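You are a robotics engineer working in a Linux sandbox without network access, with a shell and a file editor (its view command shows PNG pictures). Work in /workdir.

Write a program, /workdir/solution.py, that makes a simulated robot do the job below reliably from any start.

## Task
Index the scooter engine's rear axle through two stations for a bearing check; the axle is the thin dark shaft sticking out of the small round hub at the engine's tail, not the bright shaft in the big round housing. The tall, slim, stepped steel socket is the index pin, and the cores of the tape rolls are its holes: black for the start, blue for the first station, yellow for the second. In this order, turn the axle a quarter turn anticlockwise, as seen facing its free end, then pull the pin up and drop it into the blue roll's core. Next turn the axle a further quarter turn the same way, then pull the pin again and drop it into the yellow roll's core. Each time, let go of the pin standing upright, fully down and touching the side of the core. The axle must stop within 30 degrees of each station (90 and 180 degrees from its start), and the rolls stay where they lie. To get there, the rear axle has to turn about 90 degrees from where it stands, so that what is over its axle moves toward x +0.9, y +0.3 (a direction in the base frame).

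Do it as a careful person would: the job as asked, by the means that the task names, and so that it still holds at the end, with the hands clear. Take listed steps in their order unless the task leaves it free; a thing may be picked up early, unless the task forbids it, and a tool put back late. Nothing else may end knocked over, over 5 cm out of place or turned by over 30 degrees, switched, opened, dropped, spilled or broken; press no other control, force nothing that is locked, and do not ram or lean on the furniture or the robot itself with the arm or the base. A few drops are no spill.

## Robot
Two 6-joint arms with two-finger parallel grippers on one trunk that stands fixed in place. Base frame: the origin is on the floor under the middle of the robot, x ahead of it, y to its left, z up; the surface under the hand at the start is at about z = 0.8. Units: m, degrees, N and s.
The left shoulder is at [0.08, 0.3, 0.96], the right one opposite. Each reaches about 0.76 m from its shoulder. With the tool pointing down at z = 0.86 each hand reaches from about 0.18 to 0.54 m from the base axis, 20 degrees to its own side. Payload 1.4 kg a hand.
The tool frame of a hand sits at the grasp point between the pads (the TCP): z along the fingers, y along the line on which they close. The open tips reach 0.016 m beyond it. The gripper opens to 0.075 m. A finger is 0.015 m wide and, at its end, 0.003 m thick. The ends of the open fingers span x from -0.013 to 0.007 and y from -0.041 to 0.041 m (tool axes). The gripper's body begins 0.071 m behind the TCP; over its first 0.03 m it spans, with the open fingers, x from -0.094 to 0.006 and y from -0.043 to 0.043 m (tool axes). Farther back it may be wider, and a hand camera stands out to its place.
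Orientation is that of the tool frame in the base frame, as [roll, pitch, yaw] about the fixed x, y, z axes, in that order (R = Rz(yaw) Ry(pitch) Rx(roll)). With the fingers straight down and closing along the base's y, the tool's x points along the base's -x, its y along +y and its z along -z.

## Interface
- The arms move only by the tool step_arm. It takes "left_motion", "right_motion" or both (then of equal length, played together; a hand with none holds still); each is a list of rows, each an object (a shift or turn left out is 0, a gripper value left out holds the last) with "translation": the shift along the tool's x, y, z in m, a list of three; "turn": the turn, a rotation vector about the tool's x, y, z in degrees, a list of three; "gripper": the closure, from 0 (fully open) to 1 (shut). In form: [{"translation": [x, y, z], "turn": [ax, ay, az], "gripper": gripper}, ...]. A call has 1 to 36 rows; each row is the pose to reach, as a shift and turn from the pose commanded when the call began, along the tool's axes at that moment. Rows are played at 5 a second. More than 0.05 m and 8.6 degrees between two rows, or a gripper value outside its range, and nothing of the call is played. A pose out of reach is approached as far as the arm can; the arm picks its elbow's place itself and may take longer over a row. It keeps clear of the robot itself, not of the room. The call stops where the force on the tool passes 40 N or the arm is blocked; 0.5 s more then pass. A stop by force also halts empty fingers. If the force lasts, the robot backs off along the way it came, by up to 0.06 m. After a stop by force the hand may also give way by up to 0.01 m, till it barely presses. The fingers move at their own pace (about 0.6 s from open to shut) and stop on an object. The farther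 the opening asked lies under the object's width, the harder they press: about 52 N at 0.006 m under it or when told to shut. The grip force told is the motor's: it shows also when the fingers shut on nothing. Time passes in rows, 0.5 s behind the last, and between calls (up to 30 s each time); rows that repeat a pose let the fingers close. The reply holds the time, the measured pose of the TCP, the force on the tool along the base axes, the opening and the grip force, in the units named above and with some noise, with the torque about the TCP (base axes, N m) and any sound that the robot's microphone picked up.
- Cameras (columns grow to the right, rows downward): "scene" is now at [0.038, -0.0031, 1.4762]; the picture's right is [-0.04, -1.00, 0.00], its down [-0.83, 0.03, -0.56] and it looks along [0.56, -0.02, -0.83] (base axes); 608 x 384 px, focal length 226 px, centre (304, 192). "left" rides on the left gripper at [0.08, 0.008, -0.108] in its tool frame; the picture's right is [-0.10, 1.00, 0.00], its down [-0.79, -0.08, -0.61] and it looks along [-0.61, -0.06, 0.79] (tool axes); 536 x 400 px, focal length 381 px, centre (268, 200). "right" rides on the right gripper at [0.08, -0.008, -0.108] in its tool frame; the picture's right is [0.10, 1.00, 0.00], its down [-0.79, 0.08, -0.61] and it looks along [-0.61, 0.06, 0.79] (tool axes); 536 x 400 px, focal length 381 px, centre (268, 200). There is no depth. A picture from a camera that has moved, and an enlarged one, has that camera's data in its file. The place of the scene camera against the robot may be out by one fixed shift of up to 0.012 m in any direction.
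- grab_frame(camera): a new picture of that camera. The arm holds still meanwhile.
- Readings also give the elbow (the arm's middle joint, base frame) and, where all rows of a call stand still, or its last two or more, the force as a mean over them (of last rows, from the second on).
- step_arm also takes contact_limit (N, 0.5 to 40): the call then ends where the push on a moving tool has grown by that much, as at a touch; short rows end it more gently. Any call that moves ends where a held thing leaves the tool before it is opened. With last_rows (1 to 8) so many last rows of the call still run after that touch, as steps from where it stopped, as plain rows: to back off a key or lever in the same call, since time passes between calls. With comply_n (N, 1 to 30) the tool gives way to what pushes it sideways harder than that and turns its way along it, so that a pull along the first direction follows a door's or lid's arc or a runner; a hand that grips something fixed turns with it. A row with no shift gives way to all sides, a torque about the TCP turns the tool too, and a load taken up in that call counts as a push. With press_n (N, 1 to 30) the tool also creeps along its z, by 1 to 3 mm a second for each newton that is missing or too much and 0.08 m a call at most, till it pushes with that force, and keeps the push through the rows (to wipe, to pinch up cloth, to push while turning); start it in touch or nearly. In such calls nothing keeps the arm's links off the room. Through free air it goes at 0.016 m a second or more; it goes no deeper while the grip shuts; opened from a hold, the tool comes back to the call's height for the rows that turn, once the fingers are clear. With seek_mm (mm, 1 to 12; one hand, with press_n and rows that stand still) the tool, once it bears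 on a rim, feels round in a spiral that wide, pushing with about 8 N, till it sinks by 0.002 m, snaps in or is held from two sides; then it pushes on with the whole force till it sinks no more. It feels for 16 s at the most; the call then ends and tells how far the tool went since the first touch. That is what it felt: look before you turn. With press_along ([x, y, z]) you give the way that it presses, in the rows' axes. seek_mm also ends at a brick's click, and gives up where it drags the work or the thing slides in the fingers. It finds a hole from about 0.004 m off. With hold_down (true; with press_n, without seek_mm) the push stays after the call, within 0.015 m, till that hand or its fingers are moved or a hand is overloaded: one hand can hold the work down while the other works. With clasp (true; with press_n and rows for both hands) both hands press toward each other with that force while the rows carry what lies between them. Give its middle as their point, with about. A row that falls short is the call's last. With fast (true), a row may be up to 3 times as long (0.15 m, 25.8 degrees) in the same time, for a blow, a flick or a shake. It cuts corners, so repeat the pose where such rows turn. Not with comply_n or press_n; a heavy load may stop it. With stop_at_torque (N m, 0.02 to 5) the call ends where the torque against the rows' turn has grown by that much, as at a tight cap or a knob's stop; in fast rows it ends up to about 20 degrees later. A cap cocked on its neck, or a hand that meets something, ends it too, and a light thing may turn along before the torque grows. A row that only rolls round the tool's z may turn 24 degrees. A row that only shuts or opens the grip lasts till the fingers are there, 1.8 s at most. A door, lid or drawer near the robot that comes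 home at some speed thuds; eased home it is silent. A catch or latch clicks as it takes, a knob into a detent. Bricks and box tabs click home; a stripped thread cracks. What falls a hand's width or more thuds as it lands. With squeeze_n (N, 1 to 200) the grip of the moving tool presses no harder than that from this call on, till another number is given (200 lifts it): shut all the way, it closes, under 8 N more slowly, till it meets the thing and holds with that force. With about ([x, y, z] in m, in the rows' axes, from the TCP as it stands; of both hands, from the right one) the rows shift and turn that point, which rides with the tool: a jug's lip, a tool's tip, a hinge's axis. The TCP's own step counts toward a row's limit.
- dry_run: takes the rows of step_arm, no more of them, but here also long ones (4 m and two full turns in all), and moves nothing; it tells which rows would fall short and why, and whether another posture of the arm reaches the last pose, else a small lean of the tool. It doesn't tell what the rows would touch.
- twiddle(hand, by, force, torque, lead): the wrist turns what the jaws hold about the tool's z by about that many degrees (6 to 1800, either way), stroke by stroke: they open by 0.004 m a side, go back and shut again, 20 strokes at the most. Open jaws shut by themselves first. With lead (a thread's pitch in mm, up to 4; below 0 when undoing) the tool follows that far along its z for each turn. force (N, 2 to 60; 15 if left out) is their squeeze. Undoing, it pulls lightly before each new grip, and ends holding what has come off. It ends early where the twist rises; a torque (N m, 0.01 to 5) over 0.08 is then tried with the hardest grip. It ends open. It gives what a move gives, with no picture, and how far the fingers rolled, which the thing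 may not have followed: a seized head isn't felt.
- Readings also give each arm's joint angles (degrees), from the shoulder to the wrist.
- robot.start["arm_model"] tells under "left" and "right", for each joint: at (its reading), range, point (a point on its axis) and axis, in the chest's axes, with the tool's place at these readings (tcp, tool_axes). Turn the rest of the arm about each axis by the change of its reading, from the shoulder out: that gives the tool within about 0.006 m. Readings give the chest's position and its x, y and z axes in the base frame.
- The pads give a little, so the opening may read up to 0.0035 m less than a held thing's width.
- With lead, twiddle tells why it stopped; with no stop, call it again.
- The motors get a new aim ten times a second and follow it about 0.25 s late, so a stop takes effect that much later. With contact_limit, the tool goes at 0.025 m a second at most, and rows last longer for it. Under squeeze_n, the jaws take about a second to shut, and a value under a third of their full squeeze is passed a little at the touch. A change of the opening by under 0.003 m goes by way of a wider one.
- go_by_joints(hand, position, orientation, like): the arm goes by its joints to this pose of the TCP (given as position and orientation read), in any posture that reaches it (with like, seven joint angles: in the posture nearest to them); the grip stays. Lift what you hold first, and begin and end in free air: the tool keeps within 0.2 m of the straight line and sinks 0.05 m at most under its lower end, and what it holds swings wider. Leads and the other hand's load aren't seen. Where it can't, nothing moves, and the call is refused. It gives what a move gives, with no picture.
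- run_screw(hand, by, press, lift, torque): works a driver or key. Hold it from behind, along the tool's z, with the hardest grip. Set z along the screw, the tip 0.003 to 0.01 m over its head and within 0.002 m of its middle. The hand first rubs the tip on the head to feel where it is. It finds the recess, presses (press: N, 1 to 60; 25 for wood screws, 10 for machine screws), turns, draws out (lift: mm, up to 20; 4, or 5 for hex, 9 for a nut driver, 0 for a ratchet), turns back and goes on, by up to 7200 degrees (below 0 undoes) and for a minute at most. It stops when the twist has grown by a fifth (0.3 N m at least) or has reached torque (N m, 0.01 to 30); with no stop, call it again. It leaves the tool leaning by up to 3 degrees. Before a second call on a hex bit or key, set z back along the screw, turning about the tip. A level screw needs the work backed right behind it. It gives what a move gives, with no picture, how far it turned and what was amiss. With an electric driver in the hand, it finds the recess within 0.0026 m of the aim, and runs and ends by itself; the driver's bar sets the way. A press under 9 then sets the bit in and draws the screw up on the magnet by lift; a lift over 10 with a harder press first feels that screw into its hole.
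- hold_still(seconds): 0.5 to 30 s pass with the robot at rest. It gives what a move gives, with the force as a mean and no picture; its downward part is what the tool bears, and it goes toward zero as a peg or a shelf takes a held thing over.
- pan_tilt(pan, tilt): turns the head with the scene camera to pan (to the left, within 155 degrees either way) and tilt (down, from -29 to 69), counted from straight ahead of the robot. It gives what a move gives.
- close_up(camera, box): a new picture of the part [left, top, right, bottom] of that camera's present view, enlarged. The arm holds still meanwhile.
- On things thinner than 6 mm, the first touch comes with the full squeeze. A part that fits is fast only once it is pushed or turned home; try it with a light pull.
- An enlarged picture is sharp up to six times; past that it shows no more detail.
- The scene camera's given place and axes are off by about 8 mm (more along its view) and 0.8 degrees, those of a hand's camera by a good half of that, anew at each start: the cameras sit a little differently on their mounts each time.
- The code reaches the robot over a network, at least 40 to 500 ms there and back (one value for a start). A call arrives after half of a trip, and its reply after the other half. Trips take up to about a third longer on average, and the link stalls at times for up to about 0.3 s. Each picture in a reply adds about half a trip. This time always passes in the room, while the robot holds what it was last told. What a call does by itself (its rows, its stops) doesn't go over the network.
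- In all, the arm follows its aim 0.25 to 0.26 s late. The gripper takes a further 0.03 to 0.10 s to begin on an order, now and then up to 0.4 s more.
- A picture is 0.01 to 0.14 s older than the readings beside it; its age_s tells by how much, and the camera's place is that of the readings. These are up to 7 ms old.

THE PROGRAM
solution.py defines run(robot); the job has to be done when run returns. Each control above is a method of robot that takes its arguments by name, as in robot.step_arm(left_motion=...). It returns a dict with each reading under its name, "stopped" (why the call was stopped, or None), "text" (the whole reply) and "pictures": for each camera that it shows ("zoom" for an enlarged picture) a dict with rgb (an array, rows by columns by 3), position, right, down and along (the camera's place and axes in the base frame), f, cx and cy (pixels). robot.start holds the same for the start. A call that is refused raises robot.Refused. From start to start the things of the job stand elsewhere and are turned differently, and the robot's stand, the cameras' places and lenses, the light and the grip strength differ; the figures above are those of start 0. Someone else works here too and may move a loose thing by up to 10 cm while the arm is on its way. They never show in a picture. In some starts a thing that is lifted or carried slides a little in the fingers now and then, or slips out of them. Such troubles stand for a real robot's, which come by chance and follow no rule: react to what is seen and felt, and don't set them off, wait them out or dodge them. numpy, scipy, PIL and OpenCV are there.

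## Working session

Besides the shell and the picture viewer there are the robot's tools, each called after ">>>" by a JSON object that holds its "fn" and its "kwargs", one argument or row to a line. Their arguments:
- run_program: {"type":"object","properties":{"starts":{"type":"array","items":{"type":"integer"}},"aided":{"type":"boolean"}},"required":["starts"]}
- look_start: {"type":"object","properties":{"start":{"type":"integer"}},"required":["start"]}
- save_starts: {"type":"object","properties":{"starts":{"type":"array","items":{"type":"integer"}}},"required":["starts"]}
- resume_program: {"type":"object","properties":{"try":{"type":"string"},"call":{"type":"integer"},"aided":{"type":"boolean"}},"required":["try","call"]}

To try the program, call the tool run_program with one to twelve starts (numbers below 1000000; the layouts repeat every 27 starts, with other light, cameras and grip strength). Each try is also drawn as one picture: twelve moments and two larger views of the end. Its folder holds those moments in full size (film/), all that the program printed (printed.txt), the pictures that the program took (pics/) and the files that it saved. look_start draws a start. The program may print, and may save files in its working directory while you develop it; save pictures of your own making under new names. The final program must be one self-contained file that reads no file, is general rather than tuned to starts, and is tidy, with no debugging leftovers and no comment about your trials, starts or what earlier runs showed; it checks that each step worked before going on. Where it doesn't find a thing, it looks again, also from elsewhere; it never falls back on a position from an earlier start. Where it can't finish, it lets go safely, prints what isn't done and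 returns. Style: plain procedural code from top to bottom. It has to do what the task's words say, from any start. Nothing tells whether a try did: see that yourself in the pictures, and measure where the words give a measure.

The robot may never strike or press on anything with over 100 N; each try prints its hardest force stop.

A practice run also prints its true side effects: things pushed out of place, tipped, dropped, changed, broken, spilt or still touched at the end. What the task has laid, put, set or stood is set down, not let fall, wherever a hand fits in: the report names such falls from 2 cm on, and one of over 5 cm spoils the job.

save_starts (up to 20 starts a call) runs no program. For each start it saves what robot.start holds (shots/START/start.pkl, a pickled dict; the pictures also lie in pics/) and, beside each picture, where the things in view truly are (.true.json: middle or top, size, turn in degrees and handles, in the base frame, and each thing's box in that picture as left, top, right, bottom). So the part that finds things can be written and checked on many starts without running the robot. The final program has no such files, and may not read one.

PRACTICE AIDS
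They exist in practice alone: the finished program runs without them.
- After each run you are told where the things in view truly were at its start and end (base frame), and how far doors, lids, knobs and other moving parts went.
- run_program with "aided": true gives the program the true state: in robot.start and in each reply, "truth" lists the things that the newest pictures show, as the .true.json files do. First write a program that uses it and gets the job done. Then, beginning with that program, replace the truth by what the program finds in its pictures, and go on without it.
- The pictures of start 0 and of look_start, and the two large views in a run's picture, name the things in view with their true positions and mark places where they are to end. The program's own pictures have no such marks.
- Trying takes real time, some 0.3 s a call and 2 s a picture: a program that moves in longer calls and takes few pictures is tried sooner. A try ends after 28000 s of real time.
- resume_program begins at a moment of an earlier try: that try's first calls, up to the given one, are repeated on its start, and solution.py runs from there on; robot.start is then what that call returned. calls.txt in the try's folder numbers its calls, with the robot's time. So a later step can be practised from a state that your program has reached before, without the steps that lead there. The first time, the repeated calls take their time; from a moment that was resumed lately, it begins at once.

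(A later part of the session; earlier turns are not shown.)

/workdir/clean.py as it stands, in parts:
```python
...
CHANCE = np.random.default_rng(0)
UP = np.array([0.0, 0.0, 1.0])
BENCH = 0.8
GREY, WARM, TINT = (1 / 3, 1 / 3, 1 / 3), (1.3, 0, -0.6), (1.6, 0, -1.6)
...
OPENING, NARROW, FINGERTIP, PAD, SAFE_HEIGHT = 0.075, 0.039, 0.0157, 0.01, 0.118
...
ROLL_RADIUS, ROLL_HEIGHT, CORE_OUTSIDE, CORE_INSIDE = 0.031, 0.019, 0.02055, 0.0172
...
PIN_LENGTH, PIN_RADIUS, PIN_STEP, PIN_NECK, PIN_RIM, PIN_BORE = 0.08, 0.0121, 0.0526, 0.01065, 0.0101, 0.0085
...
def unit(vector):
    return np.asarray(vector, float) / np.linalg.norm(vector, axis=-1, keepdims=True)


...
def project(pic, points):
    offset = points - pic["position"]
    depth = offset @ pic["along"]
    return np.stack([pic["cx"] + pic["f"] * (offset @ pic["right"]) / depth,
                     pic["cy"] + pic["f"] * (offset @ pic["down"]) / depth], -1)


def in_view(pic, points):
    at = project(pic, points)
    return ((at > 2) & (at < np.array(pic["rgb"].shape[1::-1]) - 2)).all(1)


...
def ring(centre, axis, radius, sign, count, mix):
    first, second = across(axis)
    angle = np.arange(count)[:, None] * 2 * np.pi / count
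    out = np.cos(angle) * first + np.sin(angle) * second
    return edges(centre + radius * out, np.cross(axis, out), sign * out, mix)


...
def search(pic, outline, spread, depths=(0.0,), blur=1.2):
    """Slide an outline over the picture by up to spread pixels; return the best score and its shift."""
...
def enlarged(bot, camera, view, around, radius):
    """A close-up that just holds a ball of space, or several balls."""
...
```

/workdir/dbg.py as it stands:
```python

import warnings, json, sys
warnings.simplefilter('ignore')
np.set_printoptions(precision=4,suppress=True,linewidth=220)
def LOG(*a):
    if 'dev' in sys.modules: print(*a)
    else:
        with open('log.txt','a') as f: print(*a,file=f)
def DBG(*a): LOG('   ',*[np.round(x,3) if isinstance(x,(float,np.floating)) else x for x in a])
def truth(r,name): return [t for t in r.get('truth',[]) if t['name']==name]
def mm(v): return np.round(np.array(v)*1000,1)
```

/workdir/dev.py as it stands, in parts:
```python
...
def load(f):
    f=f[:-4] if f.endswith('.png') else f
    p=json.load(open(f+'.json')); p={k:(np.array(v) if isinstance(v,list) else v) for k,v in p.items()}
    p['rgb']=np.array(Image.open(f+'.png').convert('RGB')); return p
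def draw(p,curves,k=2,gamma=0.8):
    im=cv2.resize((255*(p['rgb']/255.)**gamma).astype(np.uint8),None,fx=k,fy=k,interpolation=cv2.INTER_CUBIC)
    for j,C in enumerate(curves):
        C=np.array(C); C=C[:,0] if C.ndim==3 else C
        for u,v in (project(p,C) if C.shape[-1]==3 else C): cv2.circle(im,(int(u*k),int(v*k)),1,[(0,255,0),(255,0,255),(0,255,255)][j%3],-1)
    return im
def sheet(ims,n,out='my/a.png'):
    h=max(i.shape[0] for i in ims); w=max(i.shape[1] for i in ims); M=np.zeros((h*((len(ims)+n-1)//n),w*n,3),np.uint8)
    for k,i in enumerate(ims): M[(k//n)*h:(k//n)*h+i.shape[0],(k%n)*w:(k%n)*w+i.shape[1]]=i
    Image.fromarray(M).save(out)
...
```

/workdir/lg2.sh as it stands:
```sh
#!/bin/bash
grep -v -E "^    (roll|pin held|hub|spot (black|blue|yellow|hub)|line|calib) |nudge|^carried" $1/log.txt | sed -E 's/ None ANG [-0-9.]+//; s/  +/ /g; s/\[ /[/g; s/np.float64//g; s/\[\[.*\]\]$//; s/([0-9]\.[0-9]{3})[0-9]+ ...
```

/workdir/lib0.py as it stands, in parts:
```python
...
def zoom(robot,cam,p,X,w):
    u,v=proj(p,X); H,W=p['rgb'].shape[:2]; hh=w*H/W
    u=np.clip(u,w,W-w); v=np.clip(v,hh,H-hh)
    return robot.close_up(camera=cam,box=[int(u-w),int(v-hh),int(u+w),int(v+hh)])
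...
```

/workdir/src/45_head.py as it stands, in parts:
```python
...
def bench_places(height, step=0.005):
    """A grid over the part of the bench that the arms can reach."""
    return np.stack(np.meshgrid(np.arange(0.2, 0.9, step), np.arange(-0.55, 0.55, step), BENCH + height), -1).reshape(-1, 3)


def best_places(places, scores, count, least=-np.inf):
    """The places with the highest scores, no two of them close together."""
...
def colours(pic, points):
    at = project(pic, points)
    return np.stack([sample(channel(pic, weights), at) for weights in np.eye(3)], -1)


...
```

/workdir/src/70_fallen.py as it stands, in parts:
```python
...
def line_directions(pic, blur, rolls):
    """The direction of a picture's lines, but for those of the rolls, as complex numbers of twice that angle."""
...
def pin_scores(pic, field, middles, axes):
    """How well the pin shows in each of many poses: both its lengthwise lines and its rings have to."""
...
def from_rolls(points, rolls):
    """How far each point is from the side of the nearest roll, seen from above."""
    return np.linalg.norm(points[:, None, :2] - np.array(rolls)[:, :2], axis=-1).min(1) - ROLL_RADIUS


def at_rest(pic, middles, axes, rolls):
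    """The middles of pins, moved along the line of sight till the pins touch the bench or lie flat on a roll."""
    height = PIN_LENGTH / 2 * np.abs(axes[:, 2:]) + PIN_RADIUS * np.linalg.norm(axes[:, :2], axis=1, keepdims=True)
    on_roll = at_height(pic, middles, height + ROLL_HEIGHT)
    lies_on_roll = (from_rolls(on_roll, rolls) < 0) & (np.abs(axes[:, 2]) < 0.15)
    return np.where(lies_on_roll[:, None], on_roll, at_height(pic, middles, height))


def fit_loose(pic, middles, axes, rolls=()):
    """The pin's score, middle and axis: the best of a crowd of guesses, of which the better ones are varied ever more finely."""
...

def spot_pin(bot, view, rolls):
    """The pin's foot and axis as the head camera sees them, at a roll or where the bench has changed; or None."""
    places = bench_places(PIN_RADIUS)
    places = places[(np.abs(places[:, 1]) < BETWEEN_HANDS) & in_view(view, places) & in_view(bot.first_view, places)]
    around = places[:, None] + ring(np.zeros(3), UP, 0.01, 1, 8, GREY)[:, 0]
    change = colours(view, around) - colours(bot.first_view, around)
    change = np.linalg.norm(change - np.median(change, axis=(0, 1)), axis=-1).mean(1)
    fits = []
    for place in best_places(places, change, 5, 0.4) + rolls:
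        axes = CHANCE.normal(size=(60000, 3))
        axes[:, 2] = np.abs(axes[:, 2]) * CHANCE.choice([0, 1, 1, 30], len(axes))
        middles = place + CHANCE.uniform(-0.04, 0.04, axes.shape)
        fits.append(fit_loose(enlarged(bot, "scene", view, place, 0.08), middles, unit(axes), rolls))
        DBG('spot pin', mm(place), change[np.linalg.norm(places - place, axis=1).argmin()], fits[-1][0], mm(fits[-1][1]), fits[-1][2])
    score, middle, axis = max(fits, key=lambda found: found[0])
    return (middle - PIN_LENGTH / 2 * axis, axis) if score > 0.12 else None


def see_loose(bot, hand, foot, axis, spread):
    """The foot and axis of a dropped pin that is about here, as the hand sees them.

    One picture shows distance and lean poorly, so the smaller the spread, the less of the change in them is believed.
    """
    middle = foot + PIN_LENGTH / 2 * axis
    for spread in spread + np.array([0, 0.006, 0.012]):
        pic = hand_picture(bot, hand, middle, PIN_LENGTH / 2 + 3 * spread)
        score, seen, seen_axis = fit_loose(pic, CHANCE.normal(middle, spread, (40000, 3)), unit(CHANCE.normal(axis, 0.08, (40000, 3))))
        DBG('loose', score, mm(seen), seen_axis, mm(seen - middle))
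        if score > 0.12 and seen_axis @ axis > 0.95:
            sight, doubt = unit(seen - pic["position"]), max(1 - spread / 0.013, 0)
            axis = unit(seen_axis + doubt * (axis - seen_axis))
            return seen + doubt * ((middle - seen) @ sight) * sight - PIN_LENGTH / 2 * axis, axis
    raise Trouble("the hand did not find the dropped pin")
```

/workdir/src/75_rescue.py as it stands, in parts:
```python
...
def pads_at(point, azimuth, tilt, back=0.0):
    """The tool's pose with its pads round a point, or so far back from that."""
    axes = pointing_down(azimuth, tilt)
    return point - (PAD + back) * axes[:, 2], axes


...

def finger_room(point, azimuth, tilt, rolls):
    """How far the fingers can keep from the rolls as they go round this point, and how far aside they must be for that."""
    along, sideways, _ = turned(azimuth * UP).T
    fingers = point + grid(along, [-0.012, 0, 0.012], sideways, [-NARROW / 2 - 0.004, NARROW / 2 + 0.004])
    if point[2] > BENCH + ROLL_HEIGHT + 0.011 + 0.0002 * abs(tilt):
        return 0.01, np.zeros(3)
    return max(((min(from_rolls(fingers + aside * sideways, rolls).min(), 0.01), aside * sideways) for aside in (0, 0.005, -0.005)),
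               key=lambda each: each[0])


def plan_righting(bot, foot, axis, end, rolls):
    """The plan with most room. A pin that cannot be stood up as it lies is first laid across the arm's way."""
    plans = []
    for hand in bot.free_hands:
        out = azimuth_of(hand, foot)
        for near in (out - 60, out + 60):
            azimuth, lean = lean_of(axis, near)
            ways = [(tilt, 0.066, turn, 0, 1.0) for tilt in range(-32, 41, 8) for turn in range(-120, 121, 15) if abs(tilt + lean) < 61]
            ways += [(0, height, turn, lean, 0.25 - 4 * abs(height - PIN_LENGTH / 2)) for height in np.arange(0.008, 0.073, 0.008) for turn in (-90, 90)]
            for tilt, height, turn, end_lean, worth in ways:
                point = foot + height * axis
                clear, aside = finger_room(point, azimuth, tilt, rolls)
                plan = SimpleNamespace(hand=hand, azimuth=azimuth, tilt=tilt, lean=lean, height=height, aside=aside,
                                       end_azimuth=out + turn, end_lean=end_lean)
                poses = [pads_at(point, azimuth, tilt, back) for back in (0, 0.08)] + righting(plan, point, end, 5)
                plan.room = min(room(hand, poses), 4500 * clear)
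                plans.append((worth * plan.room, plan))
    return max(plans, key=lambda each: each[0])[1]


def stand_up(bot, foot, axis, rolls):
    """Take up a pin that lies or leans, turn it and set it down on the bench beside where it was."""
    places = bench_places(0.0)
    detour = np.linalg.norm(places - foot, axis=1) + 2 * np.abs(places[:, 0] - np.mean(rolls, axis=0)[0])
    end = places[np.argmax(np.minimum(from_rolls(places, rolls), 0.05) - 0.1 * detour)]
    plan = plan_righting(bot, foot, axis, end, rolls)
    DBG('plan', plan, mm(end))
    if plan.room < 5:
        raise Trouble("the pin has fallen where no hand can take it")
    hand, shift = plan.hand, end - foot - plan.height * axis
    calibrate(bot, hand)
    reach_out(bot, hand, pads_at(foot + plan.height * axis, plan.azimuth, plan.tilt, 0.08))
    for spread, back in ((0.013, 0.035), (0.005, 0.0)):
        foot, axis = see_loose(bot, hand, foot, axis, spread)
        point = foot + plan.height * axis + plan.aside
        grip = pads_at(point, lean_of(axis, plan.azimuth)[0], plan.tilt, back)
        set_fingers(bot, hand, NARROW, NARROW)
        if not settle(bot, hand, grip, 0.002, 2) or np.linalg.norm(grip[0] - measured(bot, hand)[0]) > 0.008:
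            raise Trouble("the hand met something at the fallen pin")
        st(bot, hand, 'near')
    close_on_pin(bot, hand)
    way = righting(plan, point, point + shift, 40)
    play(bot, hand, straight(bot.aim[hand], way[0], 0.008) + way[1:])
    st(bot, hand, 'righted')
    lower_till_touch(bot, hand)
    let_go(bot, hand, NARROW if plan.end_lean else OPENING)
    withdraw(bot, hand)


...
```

```bash
cd /workdir && for s in 119 114 116; do echo == $s; grep -E "^found|plan name|loose|TROUBLE|DROP|STOP|^near|^closed|^righted|^open" runs/031_start$s/log.txt | sed -E 's/np.float64//g; s/  +/ /g; s/([0-9]\.[0-9]{3})[0-9]+/\1/g; s/ None ANG 0.0//; s/namespace//' | cut -c1-200 | awk '!seen[substr($0,1,60)]++' | head -34; done
```

```text
== 119
closed t 26.9 off [ 0.5 1.6 -0.9] [-0.3 -0.2 -0.1] F [-2.5, 1.5, 1.0] gap 0.023 52.5 [0.4, 0.25, 0.84] 0 [[0.362, 0.097], [0.36, -0.008], [0.4, 0.25]]
DROP 0 0.027 1 t 36.9 off [-1.5 1.8 -1.5] [-0.1 -0.3 -0.2] F [-0.1, 1.2, 0.6] gap 0.0 39.8 [0.429, 0.179, 0.812] 90 [[0.362, 0.097], [0.36, -0.008], [0.399, 0.25]]
TROUBLE the pin has slipped out of the fingers
found t 44.0 off [-0.4 0.1 -1.4] [-0.2 -0.4 -0.2] F [1.7, -1.8, 1.7] gap 0.075 0.0 [0.429, 0.179, 0.812] 90 [[0.362, 0.097], [0.36, -0.008], [0.399, 0.25]]
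 plan (hand='left', azimuth=(-17.690), tilt=0, lean=(93.589), height=(0.04), aside=array([0., 0., 0.]), end_azimuth=(-108.675), end_lean=(93.589), room=(31.113)) [375. 175. 800.]
 loose 0.18 [426.8 181.9 810.8] [ 0.959 -0.281 -0.029 ] [ 0.2 5.1 -3.8]
near t 87.0 off [ 1.9 -0.6 -2.2] [-0.2 0.3 0.5] F [-5.9, 1.5, -0.4] gap 0.038 0.1 [0.429, 0.179, 0.812] 90 [[0.362, 0.097], [0.36, -0.008], [0.399, 0.25]]
 loose 0.232 [428.2 180.2 811.3] [ 0.955 -0.292 -0.032] [ 1.4 -1.7 0.5]
near t 92.4 off [-1.9 -0.4 -5.6] [ 0.2 -0.6 -0.1] F [3.4, -1.1, 0.9] gap 0.038 0.0 [0.429, 0.179, 0.812] 90 [[0.362, 0.097], [0.36, -0.008], [0.399, 0.25]]
closed t 95.1 off [-1.7 -0. -5.4] [ 0.1 -0.6 -0.2] F [-0.1, 0.7, 2.9] gap 0.023 53.2 [0.429, 0.18, 0.812] 90 [[0.362, 0.097], [0.36, -0.008], [0.399, 0.25]]
righted t 105.4 off [0.3 0.2 4.8] [ 1.1 -0.1 -0.5] F [2.9, -1.2, -0.5] gap 0.023 52.6 [0.376, 0.176, 0.84] 92 [[0.362, 0.097], [0.36, -0.008], [0.399, 0.25]]
open t 121.7 off [ 0.3 -0.1 -0.4] [-0. -0.1 -0.1] F [1.1, -0.9, -0.2] gap 0.038 0.1 [0.376, 0.174, 0.812] 90 [[0.362, 0.097], [0.36, -0.008], [0.399, 0.25]]
found t 130.7 off [-0.4 -0.7 -0.2] [-0.2 -0.2 -0.3] F [0.8, -2.1, -0.3] gap 0.075 0.0 [0.376, 0.174, 0.812] 90 [[0.362, 0.097], [0.36, -0.008], [0.399, 0.25]]
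 plan (hand='left', azimuth=(-110.467), tilt=-32, lean=(86.725), height=0.066, aside=array([ 0.004, -0.001, 0. ]), end_azimuth=(-0.209), end_lean=0, room=(23.574)) [375. 175. 800.]
 loose 0.197 [375.9 182.9 815.9] [-0.317 -0.938 -0.137] [0.6 9.8 1.5]
near t 171.1 off [-1.5 1.1 -3.1] [-0. -0.8 -0.3] F [0.0, -1.0, 1.4] gap 0.038 0.1 [0.376, 0.174, 0.812] 90 [[0.362, 0.097], [0.36, -0.008], [0.399, 0.25]]
 loose 0.264 [375.1 180.6 810.5] [-0.328 -0.943 0.037] [-0.7 -2.3 -5.4]
TROUBLE the hand met something at the fallen pin
found t 187.0 off [-1.2 0.8 -0.2] [-0.2 -0.3 -0.1] F [1.5, -2.0, -0.1] gap 0.075 0.0 [0.384, 0.172, 0.812] 90 [[0.364, 0.103], [0.36, -0.008], [0.399, 0.25]]
 plan (hand='left', azimuth=(-108.980), tilt=-32, lean=(91.058), height=0.066, aside=array([ 0.004, -0.001, 0. ]), end_azimuth=(-90.204), end_lean=0, room=(20.826)) [350. 185. 800.]
 loose 0.19 [382.8 180. 815.4] [-0.306 -0.947 -0.092] [-1.1 9.4 2.6]
near t 235.1 off [ 0.2 -1.2 0.1] [ 0.3 -0.4 -0.4] F [1.1, -2.4, -0.3] gap 0.038 0.1 [0.384, 0.172, 0.812] 90 [[0.364, 0.103], [0.36, -0.008], [0.399, 0.25]]
 loose 0.249 [382.5 176.6 811.4] [-0.320 -0.946 0.026] [-0.4 -3.4 -4. ]
found t 251.1 off [-0. 0.1 -0.1] [-0.4 -0.1 -0.3] F [0.3, -1.3, -0.9] gap 0.075 0.1 [0.391, 0.179, 0.812] 90 [[0.361, 0.115], [0.36, -0.008], [0.399, 0.251]]
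 plan (hand='left', azimuth=(-112.828), tilt=-32, lean=(87.962), height=0.066, aside=array([ 0., -0., 0.]), end_azimuth=(-58.958), end_lean=0, room=(22.448)) [375. 325. 800.]
 loose 0.186 [391. 188.1 812.1] [-0.354 -0.927 -0.119] [ 1.2 10.8 -1.4]
near t 299.4 off [ 0.8 -1.2 -0.6] [ 0. -0.7 0.1] F [-4.3, 5.7, 0.8] gap 0.038 0.1 [0.391, 0.179, 0.812] 90 [[0.361, 0.115], [0.36, -0.008], [0.399, 0.251]]
 loose 0.26 [390. 183.8 810.2] [-0.357 -0.933 0.038] [-1. -4.3 -1.9]
found t 315.9 off [-1.3 1.5 -1. ] [-0.5 -0.4 -0.3] F [1.8, -2.1, 0.7] gap 0.075 0.0 [0.402, 0.191, 0.812] 90 [[0.356, 0.135], [0.36, -0.008], [0.403, 0.266]]
 plan (hand='left', azimuth=(57.631), tilt=32, lean=(-86.430), height=0.066, aside=array([-0.004, 0.002, 0. ]), end_azimuth=(107.874), end_lean=0, room=(22.576)) [375. 340. 800.]
 loose 0.201 [403.2 198.5 808.4] [-0.492 -0.870 0.011] [ 3.4 9.8 -6.2]
near t 362.6 off [ 0.5 -0.7 -2.9] [ 0.3 0.5 -0.3] F [1.1, -1.6, 1.5] gap 0.038 0.1 [0.402, 0.191, 0.812] 90 [[0.356, 0.135], [0.36, -0.008], [0.403, 0.266]]
 loose 0.201 [402.8 194.9 810.2] [-0.489 -0.871 0.016] [-0.5 -3.5 1.8]
near t 368.8 off [-0.1 -2.7 -4.2] [ 0.5 0.5 -0.6] F [0.5, -0.2, 2.1] gap 0.038 0.2 [0.402, 0.191, 0.812] 90 [[0.356, 0.135], [0.36, -0.008], [0.403, 0.266]]
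== 114
closed t 32.3 off [-0.6 1.7 -1.9] [ 0.1 -0.1 -0.1] F [-0.6, 1.6, -0.5] gap 0.023 58.0 [0.4, 0.1, 0.84] 0 [[0.424, -0.008], [0.286, -0.144], [0.4, 0.1]]
DROP 1 0.027 4 t 36.1 off [4.5 1. 4.4] [0.1 1. 0.1] F [1.0, 0.6, -0.3] gap 0.020 58.0 [0.399, 0.1, 0.84] 1 [[0.424, -0.008], [0.286, -0.144], [0.4, 0.1]]
TROUBLE the pin has slid too far in the fingers
open t 44.9 off [ 0.2 0.2 -0.6] [0. 0.1 0. ] F [0.9, 0.4, 0.2] gap 0.074 0.1 [0.4, 0.1, 0.84] 0 [[0.424, -0.008], [0.286, -0.144], [0.4, 0.1]]
found t 50.9 off [-0.8 -0.5 -0.4] [-0.1 -0.2 -0.2] F [1.4, -1.4, 0.6] gap 0.074 0.0 [0.4, 0.1, 0.84] 0 [[0.424, -0.008], [0.286, -0.144], [0.4, 0.1]]
closed t 87.1 off [-0.7 1.5 1.1] [ 0. 0.2 -0. ] F [1.7, -0.2, 0.2] gap 0.023 58.6 [0.399, 0.099, 0.84] 0 [[0.424, -0.008], [0.286, -0.144], [0.4, 0.1]]
open t 115.2 off [ 0.4 -0.4 -0.1] [0. 0. 0.1] F [1.4, -1.1, 0.9] gap 0.074 0.1 [0.426, -0.003, 0.84] 0 [[0.424, -0.008], [0.286, -0.144], [0.397, 0.101]]
closed t 156.8 off [-0.8 1.4 -2.6] [ 0.1 -0.5 0.1] F [-4.4, 4.0, 0.4] gap 0.023 58.3 [0.426, -0.003, 0.84] 0 [[0.424, -0.006], [0.286, -0.144], [0.397, 0.101]]
DROP 1 0.027 1 t 161.4 off [5.2 1. 6.6] [0.2 1.2 0.1] F [2.2, -1.8, -0.9] gap 0.0 42.4 [0.224, -0.094, 0.812] 90 [[0.426, -0.006], [0.286, -0.144], [0.397, 0.101]]
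TROUBLE the pin has slipped out of the fingers
found t 195.4 off [-0.4 0.5 0.6] [-0.3 0.1 0. ] F [1.3, -0.5, 1.2] gap 0.074 0.0 [0.189, -0.118, 0.058] 90 [[0.426, -0.006], [0.286, -0.144], [0.397, 0.101]]
 plan (hand='right', azimuth=(-2.791), tilt=0, lean=(-91.066), height=(0.072), aside=array([0., 0., 0.]), end_azimuth=(91.971), end_lean=(-91.066), room=(-324.462)) [ 375. -270. 800.]
TROUBLE the pin has fallen where no hand can take it
found t 226.2 off [-0.1 0.6 1. ] [-0.3 0.1 0. ] F [0.7, 0.3, 0.2] gap 0.074 0.0 [0.189, -0.118, 0.058] 90 [[0.426, -0.006], [0.286, -0.144], [0.397, 0.101]]
 plan (hand='right', azimuth=(-21.300), tilt=0, lean=(-68.432), height=(0.072), aside=array([0., 0., 0.]), end_azimuth=(91.597), end_lean=(-68.432), room=(-330.704)) [ 375. -275. 800.]
 plan (hand='right', azimuth=(-21.412), tilt=0, lean=(-68.570), height=(0.072), aside=array([0., 0., 0.]), end_azimuth=(91.591), end_lean=(-68.570), room=(-330.479)) [ 375. -275. 800.]
 plan (hand='right', azimuth=(-21.231), tilt=0, lean=(-68.401), height=(0.072), aside=array([0., 0., 0.]), end_azimuth=(91.596), end_lean=(-68.401), room=(-330.600)) [ 375. -275. 800.]
== 116
closed t 40.1 off [ 6.3 -2. 8.1] [0.3 1. 0.1] F [2.3, 1.8, -0.5] gap 0.023 57.9 [0.399, 0.101, 0.84] 0 [[0.435, -0.093], [0.28, -0.102], [0.4, 0.1]]
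DROP 0 0.05 1 t 53.5 off [ 0. -0.6 2.9] [ 0.3 0.1 -0.1] F [2.7, 2.2, 0.7] gap 0.0 44.0 [0.474, 0.041, 0.812] 90 [[0.435, -0.094], [0.28, -0.102], [0.399, 0.099]]
TROUBLE the pin has slipped out of the fingers
found t 91.9 off [-0.8 -0.5 0.6] [0.3 0. 0.6] F [1.8, 0.6, 2.1] gap 0.075 0.1 [0.48, 0.046, 0.812] 90 [[0.435, -0.094], [0.28, -0.102], [0.399, 0.099]]
 plan (hand='right', azimuth=(30.326), tilt=0, lean=(36.741), height=(0.008), aside=array([-0., 0., 0.]), end_azimuth=(87.942), end_lean=(36.741), room=(-200.176)) [ 370. -325. 800.]
TROUBLE the pin has fallen where no hand can take it
found t 122.1 off [-0.5 -0.4 0.7] [0.3 0. 0.6] F [1.2, 0.5, -0.1] gap 0.075 0.1 [0.48, 0.046, 0.812] 90 [[0.435, -0.094], [0.28, -0.102], [0.399, 0.099]]
 plan (hand='left', azimuth=(-48.968), tilt=0, lean=(92.938), height=(0.008), aside=array([0., 0., 0.]), end_azimuth=(-122.100), end_lean=(92.938), room=(-18.730)) [370. 0. 800.]
found t 177.3 off [-0.3 -0.3 0.6] [0.3 0. 0.5] F [0.2, -0.1, 0.7] gap 0.075 0.0 [0.48, 0.046, 0.812] 90 [[0.435, -0.094], [0.28, -0.102], [0.399, 0.099]]
 plan (hand='left', azimuth=(-48.660), tilt=0, lean=(93.244), height=(0.008), aside=array([0.003, 0.003, 0. ]), end_azimuth=(-122.305), end_lean=(93.244), room=(-9.806)) [365. 0. 800.]
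found t 205.1 off [-0.1 -0.3 0.7] [0.3 0. 0.4] F [0.6, 0.4, 0.2] gap 0.075 0.0 [0.48, 0.046, 0.812] 90 [[0.435, -0.094], [0.28, -0.102], [0.399, 0.099]]
 plan (hand='left', azimuth=(-50.204), tilt=0, lean=(92.747), height=(0.008), aside=array([0., 0., 0.]), end_azimuth=(-122.020), end_lean=(92.747), room=(-18.479)) [370. 0. 800.]
```

View /workdir/runs/031_start116/film.png

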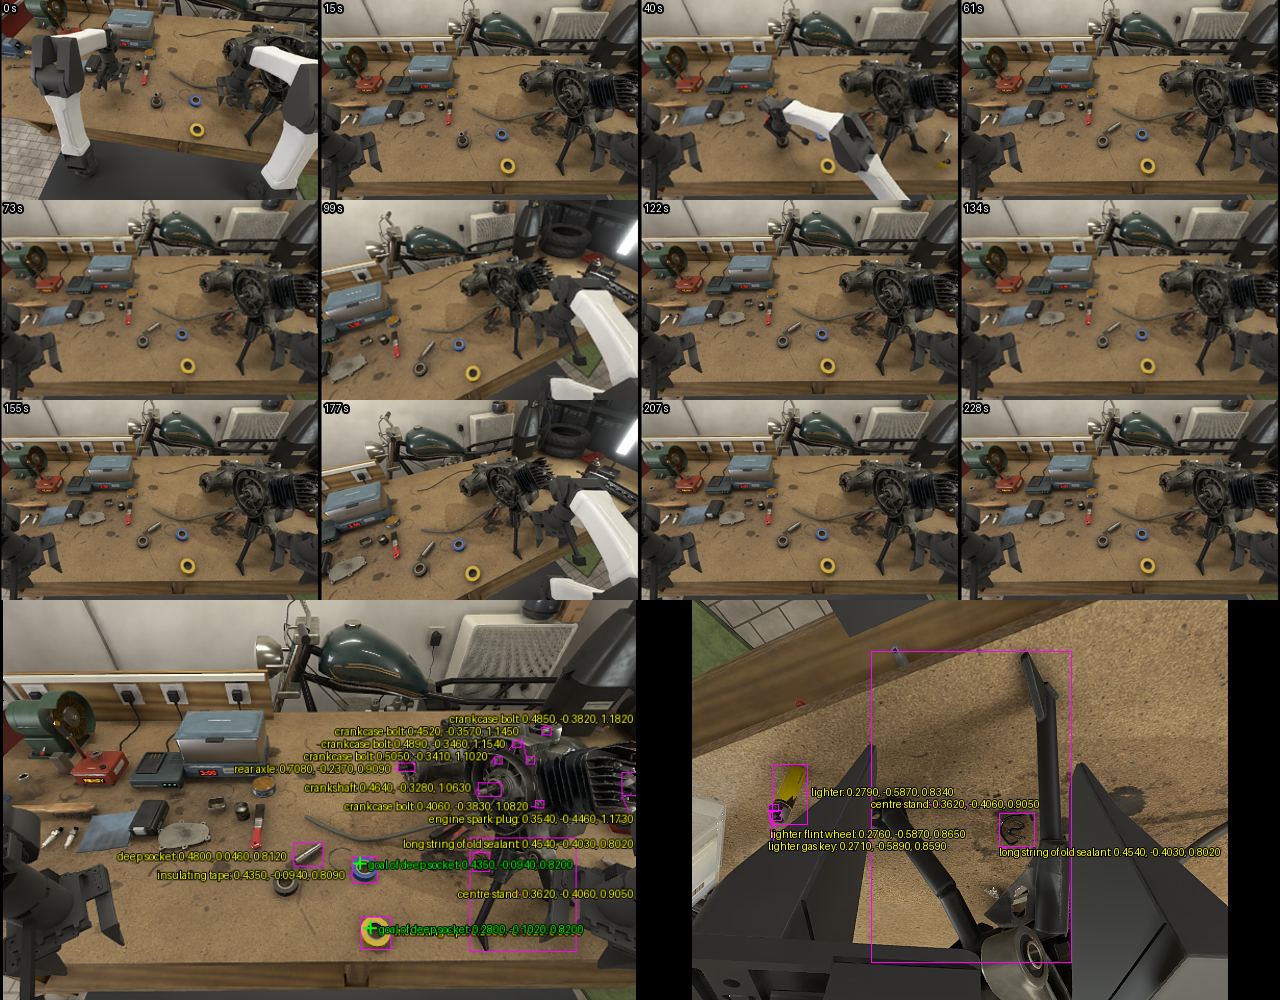

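```bash
cd /workdir && grep -E "spot pin|^    found" runs/031_start116/log.txt | sed -E 's/np.float64//g; s/  +/ /g; s/([0-9]\.[0-9]{3})[0-9]+/\1/g' | cut -c1-150 | head -44; grep -n -E "pan_tilt|grab" runs/031_start116/calls.txt | head -30 | tr '\n' ';'; ls runs/031_start116/pics | grep -v json | sed -n '18,50p' | tr '\n' ' '
```

```text
 spot pin [450. 30. 812.1] 0.957 0.083 [451.5 42.1 841.8] [-0.117 -0.273 0.954]
 spot pin [425. 85. 812.1] 0.933 0.09 [376.9 74.6 839.8] [-0.565 0.049 0.823]
 spot pin [490. 0. 812.1] 0.501 0.093 [452.2 37.2 841.5] [ 0.115 -0.382 0.916]
 spot pin [375. 75. 812.1] 0.499 0.083 [377. 75.6 839.8] [-0.56 0.088 0.823]
 spot pin [392.7 80.2 819. ] 0.35 0.077 [376.9 75.1 840.2] [-0.539 0.055 0.840]
 spot pin [ 430. -110. 819.] 0.062 0.071 [ 418.3 -104.5 838.4] [-0.641 0.007 0.767]
 spot pin [ 277.8 -119. 819. ] 0.033 0.08 [ 267.3 -113.8 841.2] [-0.292 0.329 0.897]
 spot pin [ 805. -295. 812.1] 1.42 0.161 [ 745.8 -311.8 839.3] [0.516 0.302 0.801]
 spot pin [365. 80. 812.1] 1.161 0.138 [370.7 78.6 840.3] [-0.428 -0.311 0.847]
 spot pin [ 285. -120. 812.1] 1.065 0.142 [ 260.4 -114.1 841.6] [-0.372 -0.051 0.926]
 spot pin [450. 25. 812.1] 0.986 0.16 [464.9 31. 814.6] [ 0.663 -0.745 -0.063]
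 spot pin [420. 90. 812.1] 0.903 0.139 [371. 78.7 840.3] [-0.426 -0.324 0.844]
 spot pin [392.7 80.2 819. ] 0.44 0.139 [371.2 76.3 840.4] [-0.527 -0.015 0.849]
 spot pin [ 430. -110. 819.] 0.264 0.12 [ 405.9 -107. 839.9] [-0.498 0.252 0.829 ]
 spot pin [ 277.8 -119. 819. ] 0.45 0.129 [ 260.6 -113.4 841.6] [-0.372 -0.037 0.927]
 found [ 725.2 -323.9 807.2] [0.516 0.302 0.801] [[ 392.7 80.2 819. ]
 spot pin [450. 30. 812.1] 0.953 0.084 [451.2 42.2 841.8] [-0.119 -0.278 0.953]
 spot pin [425. 85. 812.1] 0.932 0.084 [377. 75.1 840. ] [-0.550 0.072 0.831]
 spot pin [375. 80. 812.1] 0.522 0.083 [376.4 75.8 840.4] [-0.521 0.052 0.851]
 spot pin [490. 0. 812.1] 0.504 0.162 [470.3 28.9 814.1] [ 0.655 -0.753 -0.051]
 spot pin [392.7 80.2 819. ] 0.358 0.08 [376.8 74.5 839.8] [-0.567 0.054 0.821]
 spot pin [ 429.5 -109.9 819. ] 0.084 0.09 [ 413.1 -108.7 839.3] [-0.508 0.313 0.802]
 spot pin [ 277.5 -119. 819. ] 0.032 0.099 [ 267.1 -113.8 841.3] [-0.292 0.312 0.903]
 found [444.1 59.1 816.2] [ 0.655 -0.753 -0.051] [[ 392.7 80.2 819. ]
 spot pin [460. 15. 812.1] 0.959 0.08 [452.1 41.6 841.8] [-0.125 -0.264 0.956]
 spot pin [425. 85. 812.1] 0.933 0.084 [377.8 74.1 840.4] [-0.524 0.046 0.850]
 spot pin [375. 80. 812.1] 0.524 0.086 [376.7 75.1 840.4] [-0.519 0.035 0.853]
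 spot pin [392.7 80.2 819. ] 0.351 0.08 [376.6 75.4 840.3] [-0.528 0.061 0.846]
 spot pin [ 429.5 -109.9 819. ] 0.078 0.084 [ 412.8 -108.5 839.4] [-0.505 0.302 0.807]
 spot pin [ 277.5 -119. 819. ] 0.043 0.103 [ 267.1 -113.6 841.3] [-0.293 0.317 0.901]
 spot pin [ 805. -295. 812.1] 1.29 0.152 [ 745.1 -312.6 839.8] [0.542 0.161 0.824]
 spot pin [365. 80. 812.1] 1.118 0.138 [371.1 76.6 840.4] [-0.522 0.008 0.852]
 spot pin [ 285. -120. 812.1] 1.059 0.13 [ 260.5 -113.6 841.6] [-0.375 -0.031 0.926]
 spot pin [445. 30. 812.1] 0.981 0.152 [464.9 30.7 814.3] [ 0.659 -0.749 -0.056]
 spot pin [420. 90. 812.1] 0.927 0.141 [371. 76.1 840.4] [-0.525 -0.008 0.850]
 spot pin [392.7 80.2 819. ] 0.415 0.136 [370.7 78.6 840.3] [-0.425 -0.324 0.845]
 spot pin [ 429.5 -109.9 819. ] 0.306 0.119 [ 407.7 -101.4 839.8] [-0.563 -0.080 0.821]
 spot pin [ 277.5 -119. 819. ] 0.358 0.137 [ 260.4 -114.2 841.7] [-0.363 -0.044 0.930]
 found [438.5 60.7 816.6] [ 0.659 -0.749 -0.056] [[ 392.7 80.2 819. ]
 spot pin [460. 20. 812.1] 1.025 0.168 [470.1 28.8 814. ] [ 0.639 -0.767 -0.047]
 spot pin [425. 85. 812.1] 0.91 0.09 [377.4 74.4 840.5] [-0.515 0.027 0.856]
 spot pin [375. 75. 812.1] 0.489 0.086 [376.5 75.5 840.4] [-0.524 0.060 0.849]
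 spot pin [392.7 80.2 819. ] 0.382 0.09 [377.1 74.6 840.4] [-0.523 0.036 0.851]
 spot pin [ 429.5 -109.9 819. ] 0.061 0.074 [ 416.5 -104.8 838.3] [-0.650 0.006 0.759]
5:5 10.5 s pan_tilt;6:6 10.7 s grab_frame;8:8 13.2 s grab_frame;10:10 14.6 s grab_frame;13:13 20.0 s grab_frame;16:16 29.6 s grab_frame;43:43 60.8 s grab_frame;45:45 62.3 s grab_frame;47:47 63.9 s grab_frame;49:49 65.4 s grab_frame;57:57 91.9 s pan_tilt;58:58 92.1 s grab_frame;67:67 122.1 s pan_tilt;68:68 122.2 s grab_frame;70:70 123.7 s grab_frame;72:72 125.2 s grab_frame;74:74 126.7 s grab_frame;82:82 151.7 s grab_frame;84:84 153.3 s grab_frame;86:86 154.9 s grab_frame;88:88 156.1 s grab_frame;95:95 177.3 s pan_tilt;96:96 177.4 s grab_frame;105:105 205.1 s pan_tilt;106:106 205.3 s grab_frame;109:109 206.9 s grab_frame;111:111 208.4 s grab_frame;113:113 210.0 s grab_frame;040_zoom.png 042_zoom.png 044_zoom.png 051_scene.png 052_zoom.png 053_scene.png 054_zoom.png 055_scene.png 056_zoom.png 057_scene.png 058_zoom.png 059_zoom.png 060_zoom.png 062_zoom.png 063_zoom.png 065_zoom.png 066_zoom.png 069_scene.png 070_zoom.png 071_zoom.png 072_zoom.png 074_zoom.png 075_zoom.png 077_zoom.png 078_zoom.png 080_zoom.png 083_scene.png 084_zoom.png 085_scene.png 086_zoom.png 087_scene.png 088_zoom.png 089_scene.png 
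```

```bash
cd /workdir && python3 - <<'EOF'
def sub(f,a,b):
    s=open(f).read(); assert s.count(a)==1,(f,a,s.count(a)); open(f,'w').write(s.replace(a,b))
f='src/70_fallen.py'
s=open(f).read()
a=s.index('def spot_pin'); b=s.index('def see_loose')
s=s[:a]+'''def change_at(bot, view, points):
    """For each row of points, how much their colours have changed since the head's first view."""
    change = colours(view, points) - colours(bot.first_view, points)
    return np.linalg.norm(change, axis=-1).mean(1)


def spot_pin(bot, view, rolls):
    """The pin's foot and axis as the head camera sees them, upright in a core or where the bench has changed; or None."""
    places = bench_places(PIN_RADIUS)
    places = places[(from_rolls(places, rolls) < 0.18) & in_view(view, places) & in_view(bot.first_view, places)]
    guesses = [(top, CHANCE.normal(top + 0.021 * UP, 0.004, (8000, 3)), unit(CHANCE.normal(UP, 0.04, (8000, 3)))) for top in rolls]
    for place in best_places(places, change_at(bot, view, places[:, None] + ring(np.zeros(3), UP, 0.01, 1, 8, GREY)[:, 0]), 5, 0.4):
        axes = CHANCE.normal(size=(300000, 3))
        axes[:, 2] = np.abs(axes[:, 2]) * CHANCE.choice([0, 0, 1, 1, 30], len(axes))
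        axes = unit(axes)
        middles = at_rest(view, place + CHANCE.uniform(-0.04, 0.04, axes.shape), axes, rolls)
        best = np.argsort(-change_at(bot, view, middles[:, None] + axes[:, None] * np.linspace(-0.034, 0.034, 5)[:, None]))[:20000]
        guesses.append((place, middles[best], axes[best]))
    fits = [fit_loose(enlarged(bot, "scene", view, place, 0.08), middles, axes, rolls) for place, middles, axes in guesses]
    DBG('spot pin', *[f'\\n       {mm(g[0])} {f[0]:.3f} {mm(f[1])} {f[2].round(2)}' for g, f in zip(guesses, fits)])
    score, middle, axis = max(fits, key=lambda found: found[0])
    return (middle - PIN_LENGTH / 2 * axis, axis) if score > 0.14 else None


'''+s[b:]
open(f,'w').write(s)
f='src/75_rescue.py'
s=open(f).read()
a=s.index('def finger_room'); b=s.index('def plan_righting')
s=s[:a]+'''def finger_room(pose, rolls):
    """How far the half open fingers can keep from the rolls at this pose, and how far aside they must be for that."""
    place, axes = pose
    fingers = place + np.array([[x * share - 0.0056, y, FINGERTIP - 0.05 * share] for x in (-0.04, 0.014) for share in (0, 0.2, 0.4, 0.7, 1)
                                for y in np.array([-1, 1]) * (NARROW / 2 + 0.003 + 0.012 * share)]) @ axes.T
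    low = fingers[fingers[:, 2] < BENCH + ROLL_HEIGHT + 0.004]
    return max(((from_rolls(low + aside * axes[:, 1], rolls).min(initial=0.01), aside * axes[:, 1]) for aside in (0, 0.005, -0.005)),
               key=lambda each: each[0])


'''+s[b:]
open(f,'w').write(s)
sub(f,'finger_room(point, azimuth, tilt, rolls)\n','finger_room(pads_at(point, azimuth, tilt), rolls)\n')
sub(f,'''            ways += [(0, height, turn, lean, 0.25 - 4 * abs(height - PIN_LENGTH / 2)) for height in np.arange(0.008, 0.073, 0.008) for turn in (-90, 90)]
''','''            ways += [(tilt, height, turn, lean, 0.25 - 4 * abs(height - PIN_LENGTH / 2))
                     for tilt in (0, 12, 24) for height in np.arange(0.008, 0.073, 0.008) for turn in (-90, -70, 70, 90)]
''')
sub(f,"for back in (0, 0.08)]","for back in (0, 0.07)]")
sub(f,"plan.azimuth, plan.tilt, 0.08))","plan.azimuth, plan.tilt, 0.07))")
EOF
cat > t42.py <<'EOF'
from dev import *
import dev, re
def test(run, nth):
    files=sorted(glob.glob(run+'/pics/*.json')); files=[f[:-5] for f in files if not f.endswith('true.json')]
    scenes=[f for f in files if f.endswith('scene')]
    first=load(scenes[1]) if len(scenes)>1 else None
    # a spot_pin call = scene picture followed by >=6 zooms of the head camera
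    calls=[]
    for k,f in enumerate(files):
        if f.endswith('scene'):
            z=[]
            for g in files[k+1:]:
                if not g.endswith('zoom'): break
                p=json.load(open(g+'.json'))
                if p['position'][2]>1.3: z.append(g)
                else: break
            if len(z)>=6: calls.append((f,z,k))
    log=open(run+'/log.txt').read()
    m=re.search(r'    found .*?(\[\[.*?\]\])',log,re.S); rolls=list(np.array(re.findall(r'-?[\d.]+',m.group(1)),float).reshape(3,3)/1000)
    print('==',run,len(calls),re.findall(r'found t.*gap \S+ \S+ (\[.*?\] \d+)',log)[:3])
    for f,z,k in [calls[n] for n in nth if n<len(calls)]:
        view=load(f); Z=[load(g) for g in z]
        dev.enlarged=lambda bot,cam,view,place,r: min(Z,key=lambda p:np.linalg.norm(project(p,place)-np.array(p['rgb'].shape[1::-1])/2))
        t=time.process_time(); print(spot_pin(SimpleNamespace(first_view=first),view,rolls),time.process_time()-t)
for a in sys.argv[1:]:
    r,n=a.split(':'); test('runs/'+r,[int(x) for x in n.split(',')])
EOF
python3 t42.py 031_start116:0,1,3 030_start121:0 030_start120:0 030_start123:0 030_start119:0 2>&1 | sed -E 's/  +/ /g'
```

```text
== runs/031_start116 6 []
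 spot pin 
 [392.7 80.2 819. ] 0.062 [373.8 73.9 841.7] [-0.33 0.1 0.94] 
 [ 430. -110. 819.] 0.044 [ 410.2 -107.8 841.7] [-0.13 0.33 0.93] 
 [ 277.8 -119. 819. ] 0.093 [ 267.2 -113.8 841.2] [-0.3 0.32 0.9 ] 
 [450. 30. 812.1] 0.088 [439.4 40. 840.3] [-0.45 -0.29 0.85] 
 [425. 85. 812.1] 0.087 [377.3 74.5 840.4] [-0.52 0.03 0.85] 
 [490. 0. 812.1] 0.079 [467.6 1. 838.4] [-0.64 0.08 0.77] 
 [375. 75. 812.1] 0.084 [377.8 74.2 840.4] [-0.52 0.04 0.85]
None 12.293821739
 spot pin 
 [392.7 80.2 819. ] 0.086 [383.5 79.9 841.4] [-0.38 0.15 0.91] 
 [ 430. -110. 819.] 0.092 [ 413.6 -106.4 840.9] [-0.45 -0.16 0.88] 
 [ 277.8 -119. 819. ] 0.130 [ 260.7 -113.3 841.6] [-0.37 -0.03 0.93] 
 [365. 80. 812.1] 0.141 [370.6 77.9 840.5] [-0.42 -0.31 0.86] 
 [ 285. -120. 812.1] 0.139 [ 260.4 -113.9 841.6] [-0.37 -0.04 0.93] 
 [450. 25. 812.1] 0.092 [462.5 1.6 838.6] [-0.64 0.02 0.77] 
 [420. 90. 812.1] 0.137 [370.8 78.4 840.3] [-0.42 -0.33 0.85] 
 [ 435. -110. 812.1] 0.120 [ 406.9 -102.8 839.8] [-0.57 -0.07 0.82]
(array([0.3873, 0.0903, 0.8063]), array([-0.4155, -0.3097, 0.8552])) 14.257753978
 spot pin 
 [392.7 80.2 819. ] 0.060 [379.9 80.6 841.5] [-0.33 0.23 0.92] 
 [ 430. -110. 819.] 0.064 [ 418.4 -103.9 838.8] [-0.63 0.01 0.78] 
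 [ 277.8 -119. 819. ] 0.094 [ 267. -113. 841.4] [-0.3 0.3 0.91] 
 [460. 15. 812.1] 0.167 [470.2 28.8 814.2] [ 0.65 -0.76 -0.05] 
 [425. 85. 812.1] 0.083 [377.4 74.6 840.5] [-0.52 0.04 0.85] 
 [375. 80. 812.1] 0.087 [376.2 75.6 840.3] [-0.53 0.05 0.85]
(array([0.4443, 0.0591, 0.8164]), array([ 0.6493, -0.7587, -0.0538])) 9.678720938000001
== runs/030_start121 5 []
 spot pin 
 [405.6 193.5 819. ] 0.029 [394.8 189.6 841.4] [-0.41 0.05 0.91] 
 [433.2 40.5 819. ] 0.033 [420.6 42. 841.3] [-0.35 0.25 0.9 ] 
 [356.8 -54.3 819. ] 0.063 [351.2 -50.1 841.7] [-0.35 -0.06 0.93] 
 [ 360. -100. 812.1] 0.083 [ 345.7 -103.3 839.6] [-0.47 0.34 0.82] 
 [355. -45. 812.1] 0.083 [352.3 -73.5 828.7] [-0.17 0.88 0.45] 
 [435. 210. 812.1] 0.077 [387. 183.2 840.4] [-0.52 -0.1 0.85] 
 [390. 185. 812.1] 0.080 [387. 183.5 840.3] [-0.52 -0.11 0.85]
None 12.384166696999998
== runs/030_start120 4 []
 spot pin 
 [414.1 180.7 819. ] 0.040 [410.3 176.1 841.1] [-0.46 -0.03 0.89] 
 [449.5 64.1 819. ] 0.098 [438.7 62.3 841.3] [ 0.01 -0.14 0.99] 
 [400.9 -46.1 819. ] 0.047 [389.2 -43.9 841.4] [-0.32 0.28 0.91] 
 [445. 65. 812.1] 0.221 [468.3 63.3 838.6] [ 0.63 -0.06 0.77] 
 [445. 195. 812.1] 0.084 [397. 169.6 839.3] [-0.59 -0.1 0.8 ] 
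 [515. 65. 812.1] 0.198 [468. 62.9 838.5] [ 0.64 -0.05 0.77] 
 [390. 185. 812.1] 0.088 [396.9 170.2 839.4] [-0.59 -0.09 0.8 ]
(array([0.4431, 0.0657, 0.8077]), array([ 0.6297, -0.0612, 0.7745])) 12.904416304000002
== runs/030_start123 4 []
 spot pin 
 [430.5 138.4 819. ] 0.047 [418.3 139.9 841.4] [-0.3 0.28 0.91] 
 [346.2 35.4 819. ] 0.092 [330.9 33.5 841.4] [-0.37 -0.18 0.91] 
 [364.2 -81.9 819. ] 0.043 [354.9 -76.2 841.6] [-0.12 0.35 0.93] 
 [465. 145. 812.1] 0.074 [409.9 131.1 840.2] [-0.54 -0.03 0.84] 
 [405. 135. 812.1] 0.072 [409.5 132. 840.1] [-0.54 -0.02 0.84]
None 7.86933342999999
== runs/030_start119 5 []
 spot pin 
 [399.5 248.1 819. ] 0.043 [388.1 249.2 841.3] [-0.31 0.29 0.9 ] 
 [362.8 98.5 819. ] 0.046 [350.6 99.1 841.5] [-0.39 0.13 0.91] 
 [360.6 -4.1 819. ] 0.047 [351.8 -2.8 841.4] [-0.4 -0.1 0.91] 
 [430. 270. 812.1] 0.065 [390.7 237.9 839.5] [-0.23 -0.54 0.81] 
 [400. 175. 812.1] 0.207 [426.4 168.2 815. ] [ 0.91 -0.42 -0.07] 
 [450. 150. 812.1] 0.207 [426. 168.2 815.4] [ 0.91 -0.42 -0.08] 
 [385. 245. 812.1] 0.066 [391.1 237.6 839.4] [-0.24 -0.54 0.81]
(array([0.3898, 0.1848, 0.8188]), array([ 0.9058, -0.4152, -0.0839])) 12.564086326000009
```

```bash
cd /workdir && cat > t43.py <<'EOF'
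from dev import *
def seg(m,a): return m+np.linspace(-.04,.04,20)[:,None]*unit(np.array(a))
ims=[]
for f,m,a,rolls in (('031_start116/pics/058_zoom',[.4702,.0288,.8142],[.65,-.76,-.05],[[.3927,.0802,.819],[.43,-.11,.819],[.2778,-.119,.819]]),):
    p=load('runs/'+f); rolls=list(np.array(rolls))
    ims.append(draw(p,[seg(np.array(m),a)],1))
    for blur in (0.7,1.5,3):
        field=line_directions(p,blur,rolls)
        M=at_rest(p,CHANCE.normal(m,0.003,(2000,3)),unit(CHANCE.normal(a,0.05,(2000,3))),rolls); A=unit(CHANCE.normal(a,0.05,(2000,3)))
        print(blur,pin_scores(p,field,M,A).max(),pin_scores(p,field,M,-A).max(), p['f']/np.linalg.norm(m-p['position'])*0.002)
fs=sorted(glob.glob('runs/030_start121/pics/*zoom.png'))
for f in fs:
    p=load(f)
    if p['position'][2]>1.3 and np.linalg.norm(project(p,np.array([.36,-.1,.8121]))-[304,192])<30 and int(os.path.basename(f)[:3])>70:
        print(f); ims.append(draw(p,[],1)); break
sheet(ims,2)
EOF
python3 t43.py
```

```text
0.7 0.1363425153790686 0.08958443849702306 4.450180391751603
1.5 0.11642947718357534 0.07891859351202123 4.450180391751603
3 0.0650367588362266 0.039214788009121065 4.450180391751603
runs/030_start121/pics/126_zoom.png
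```

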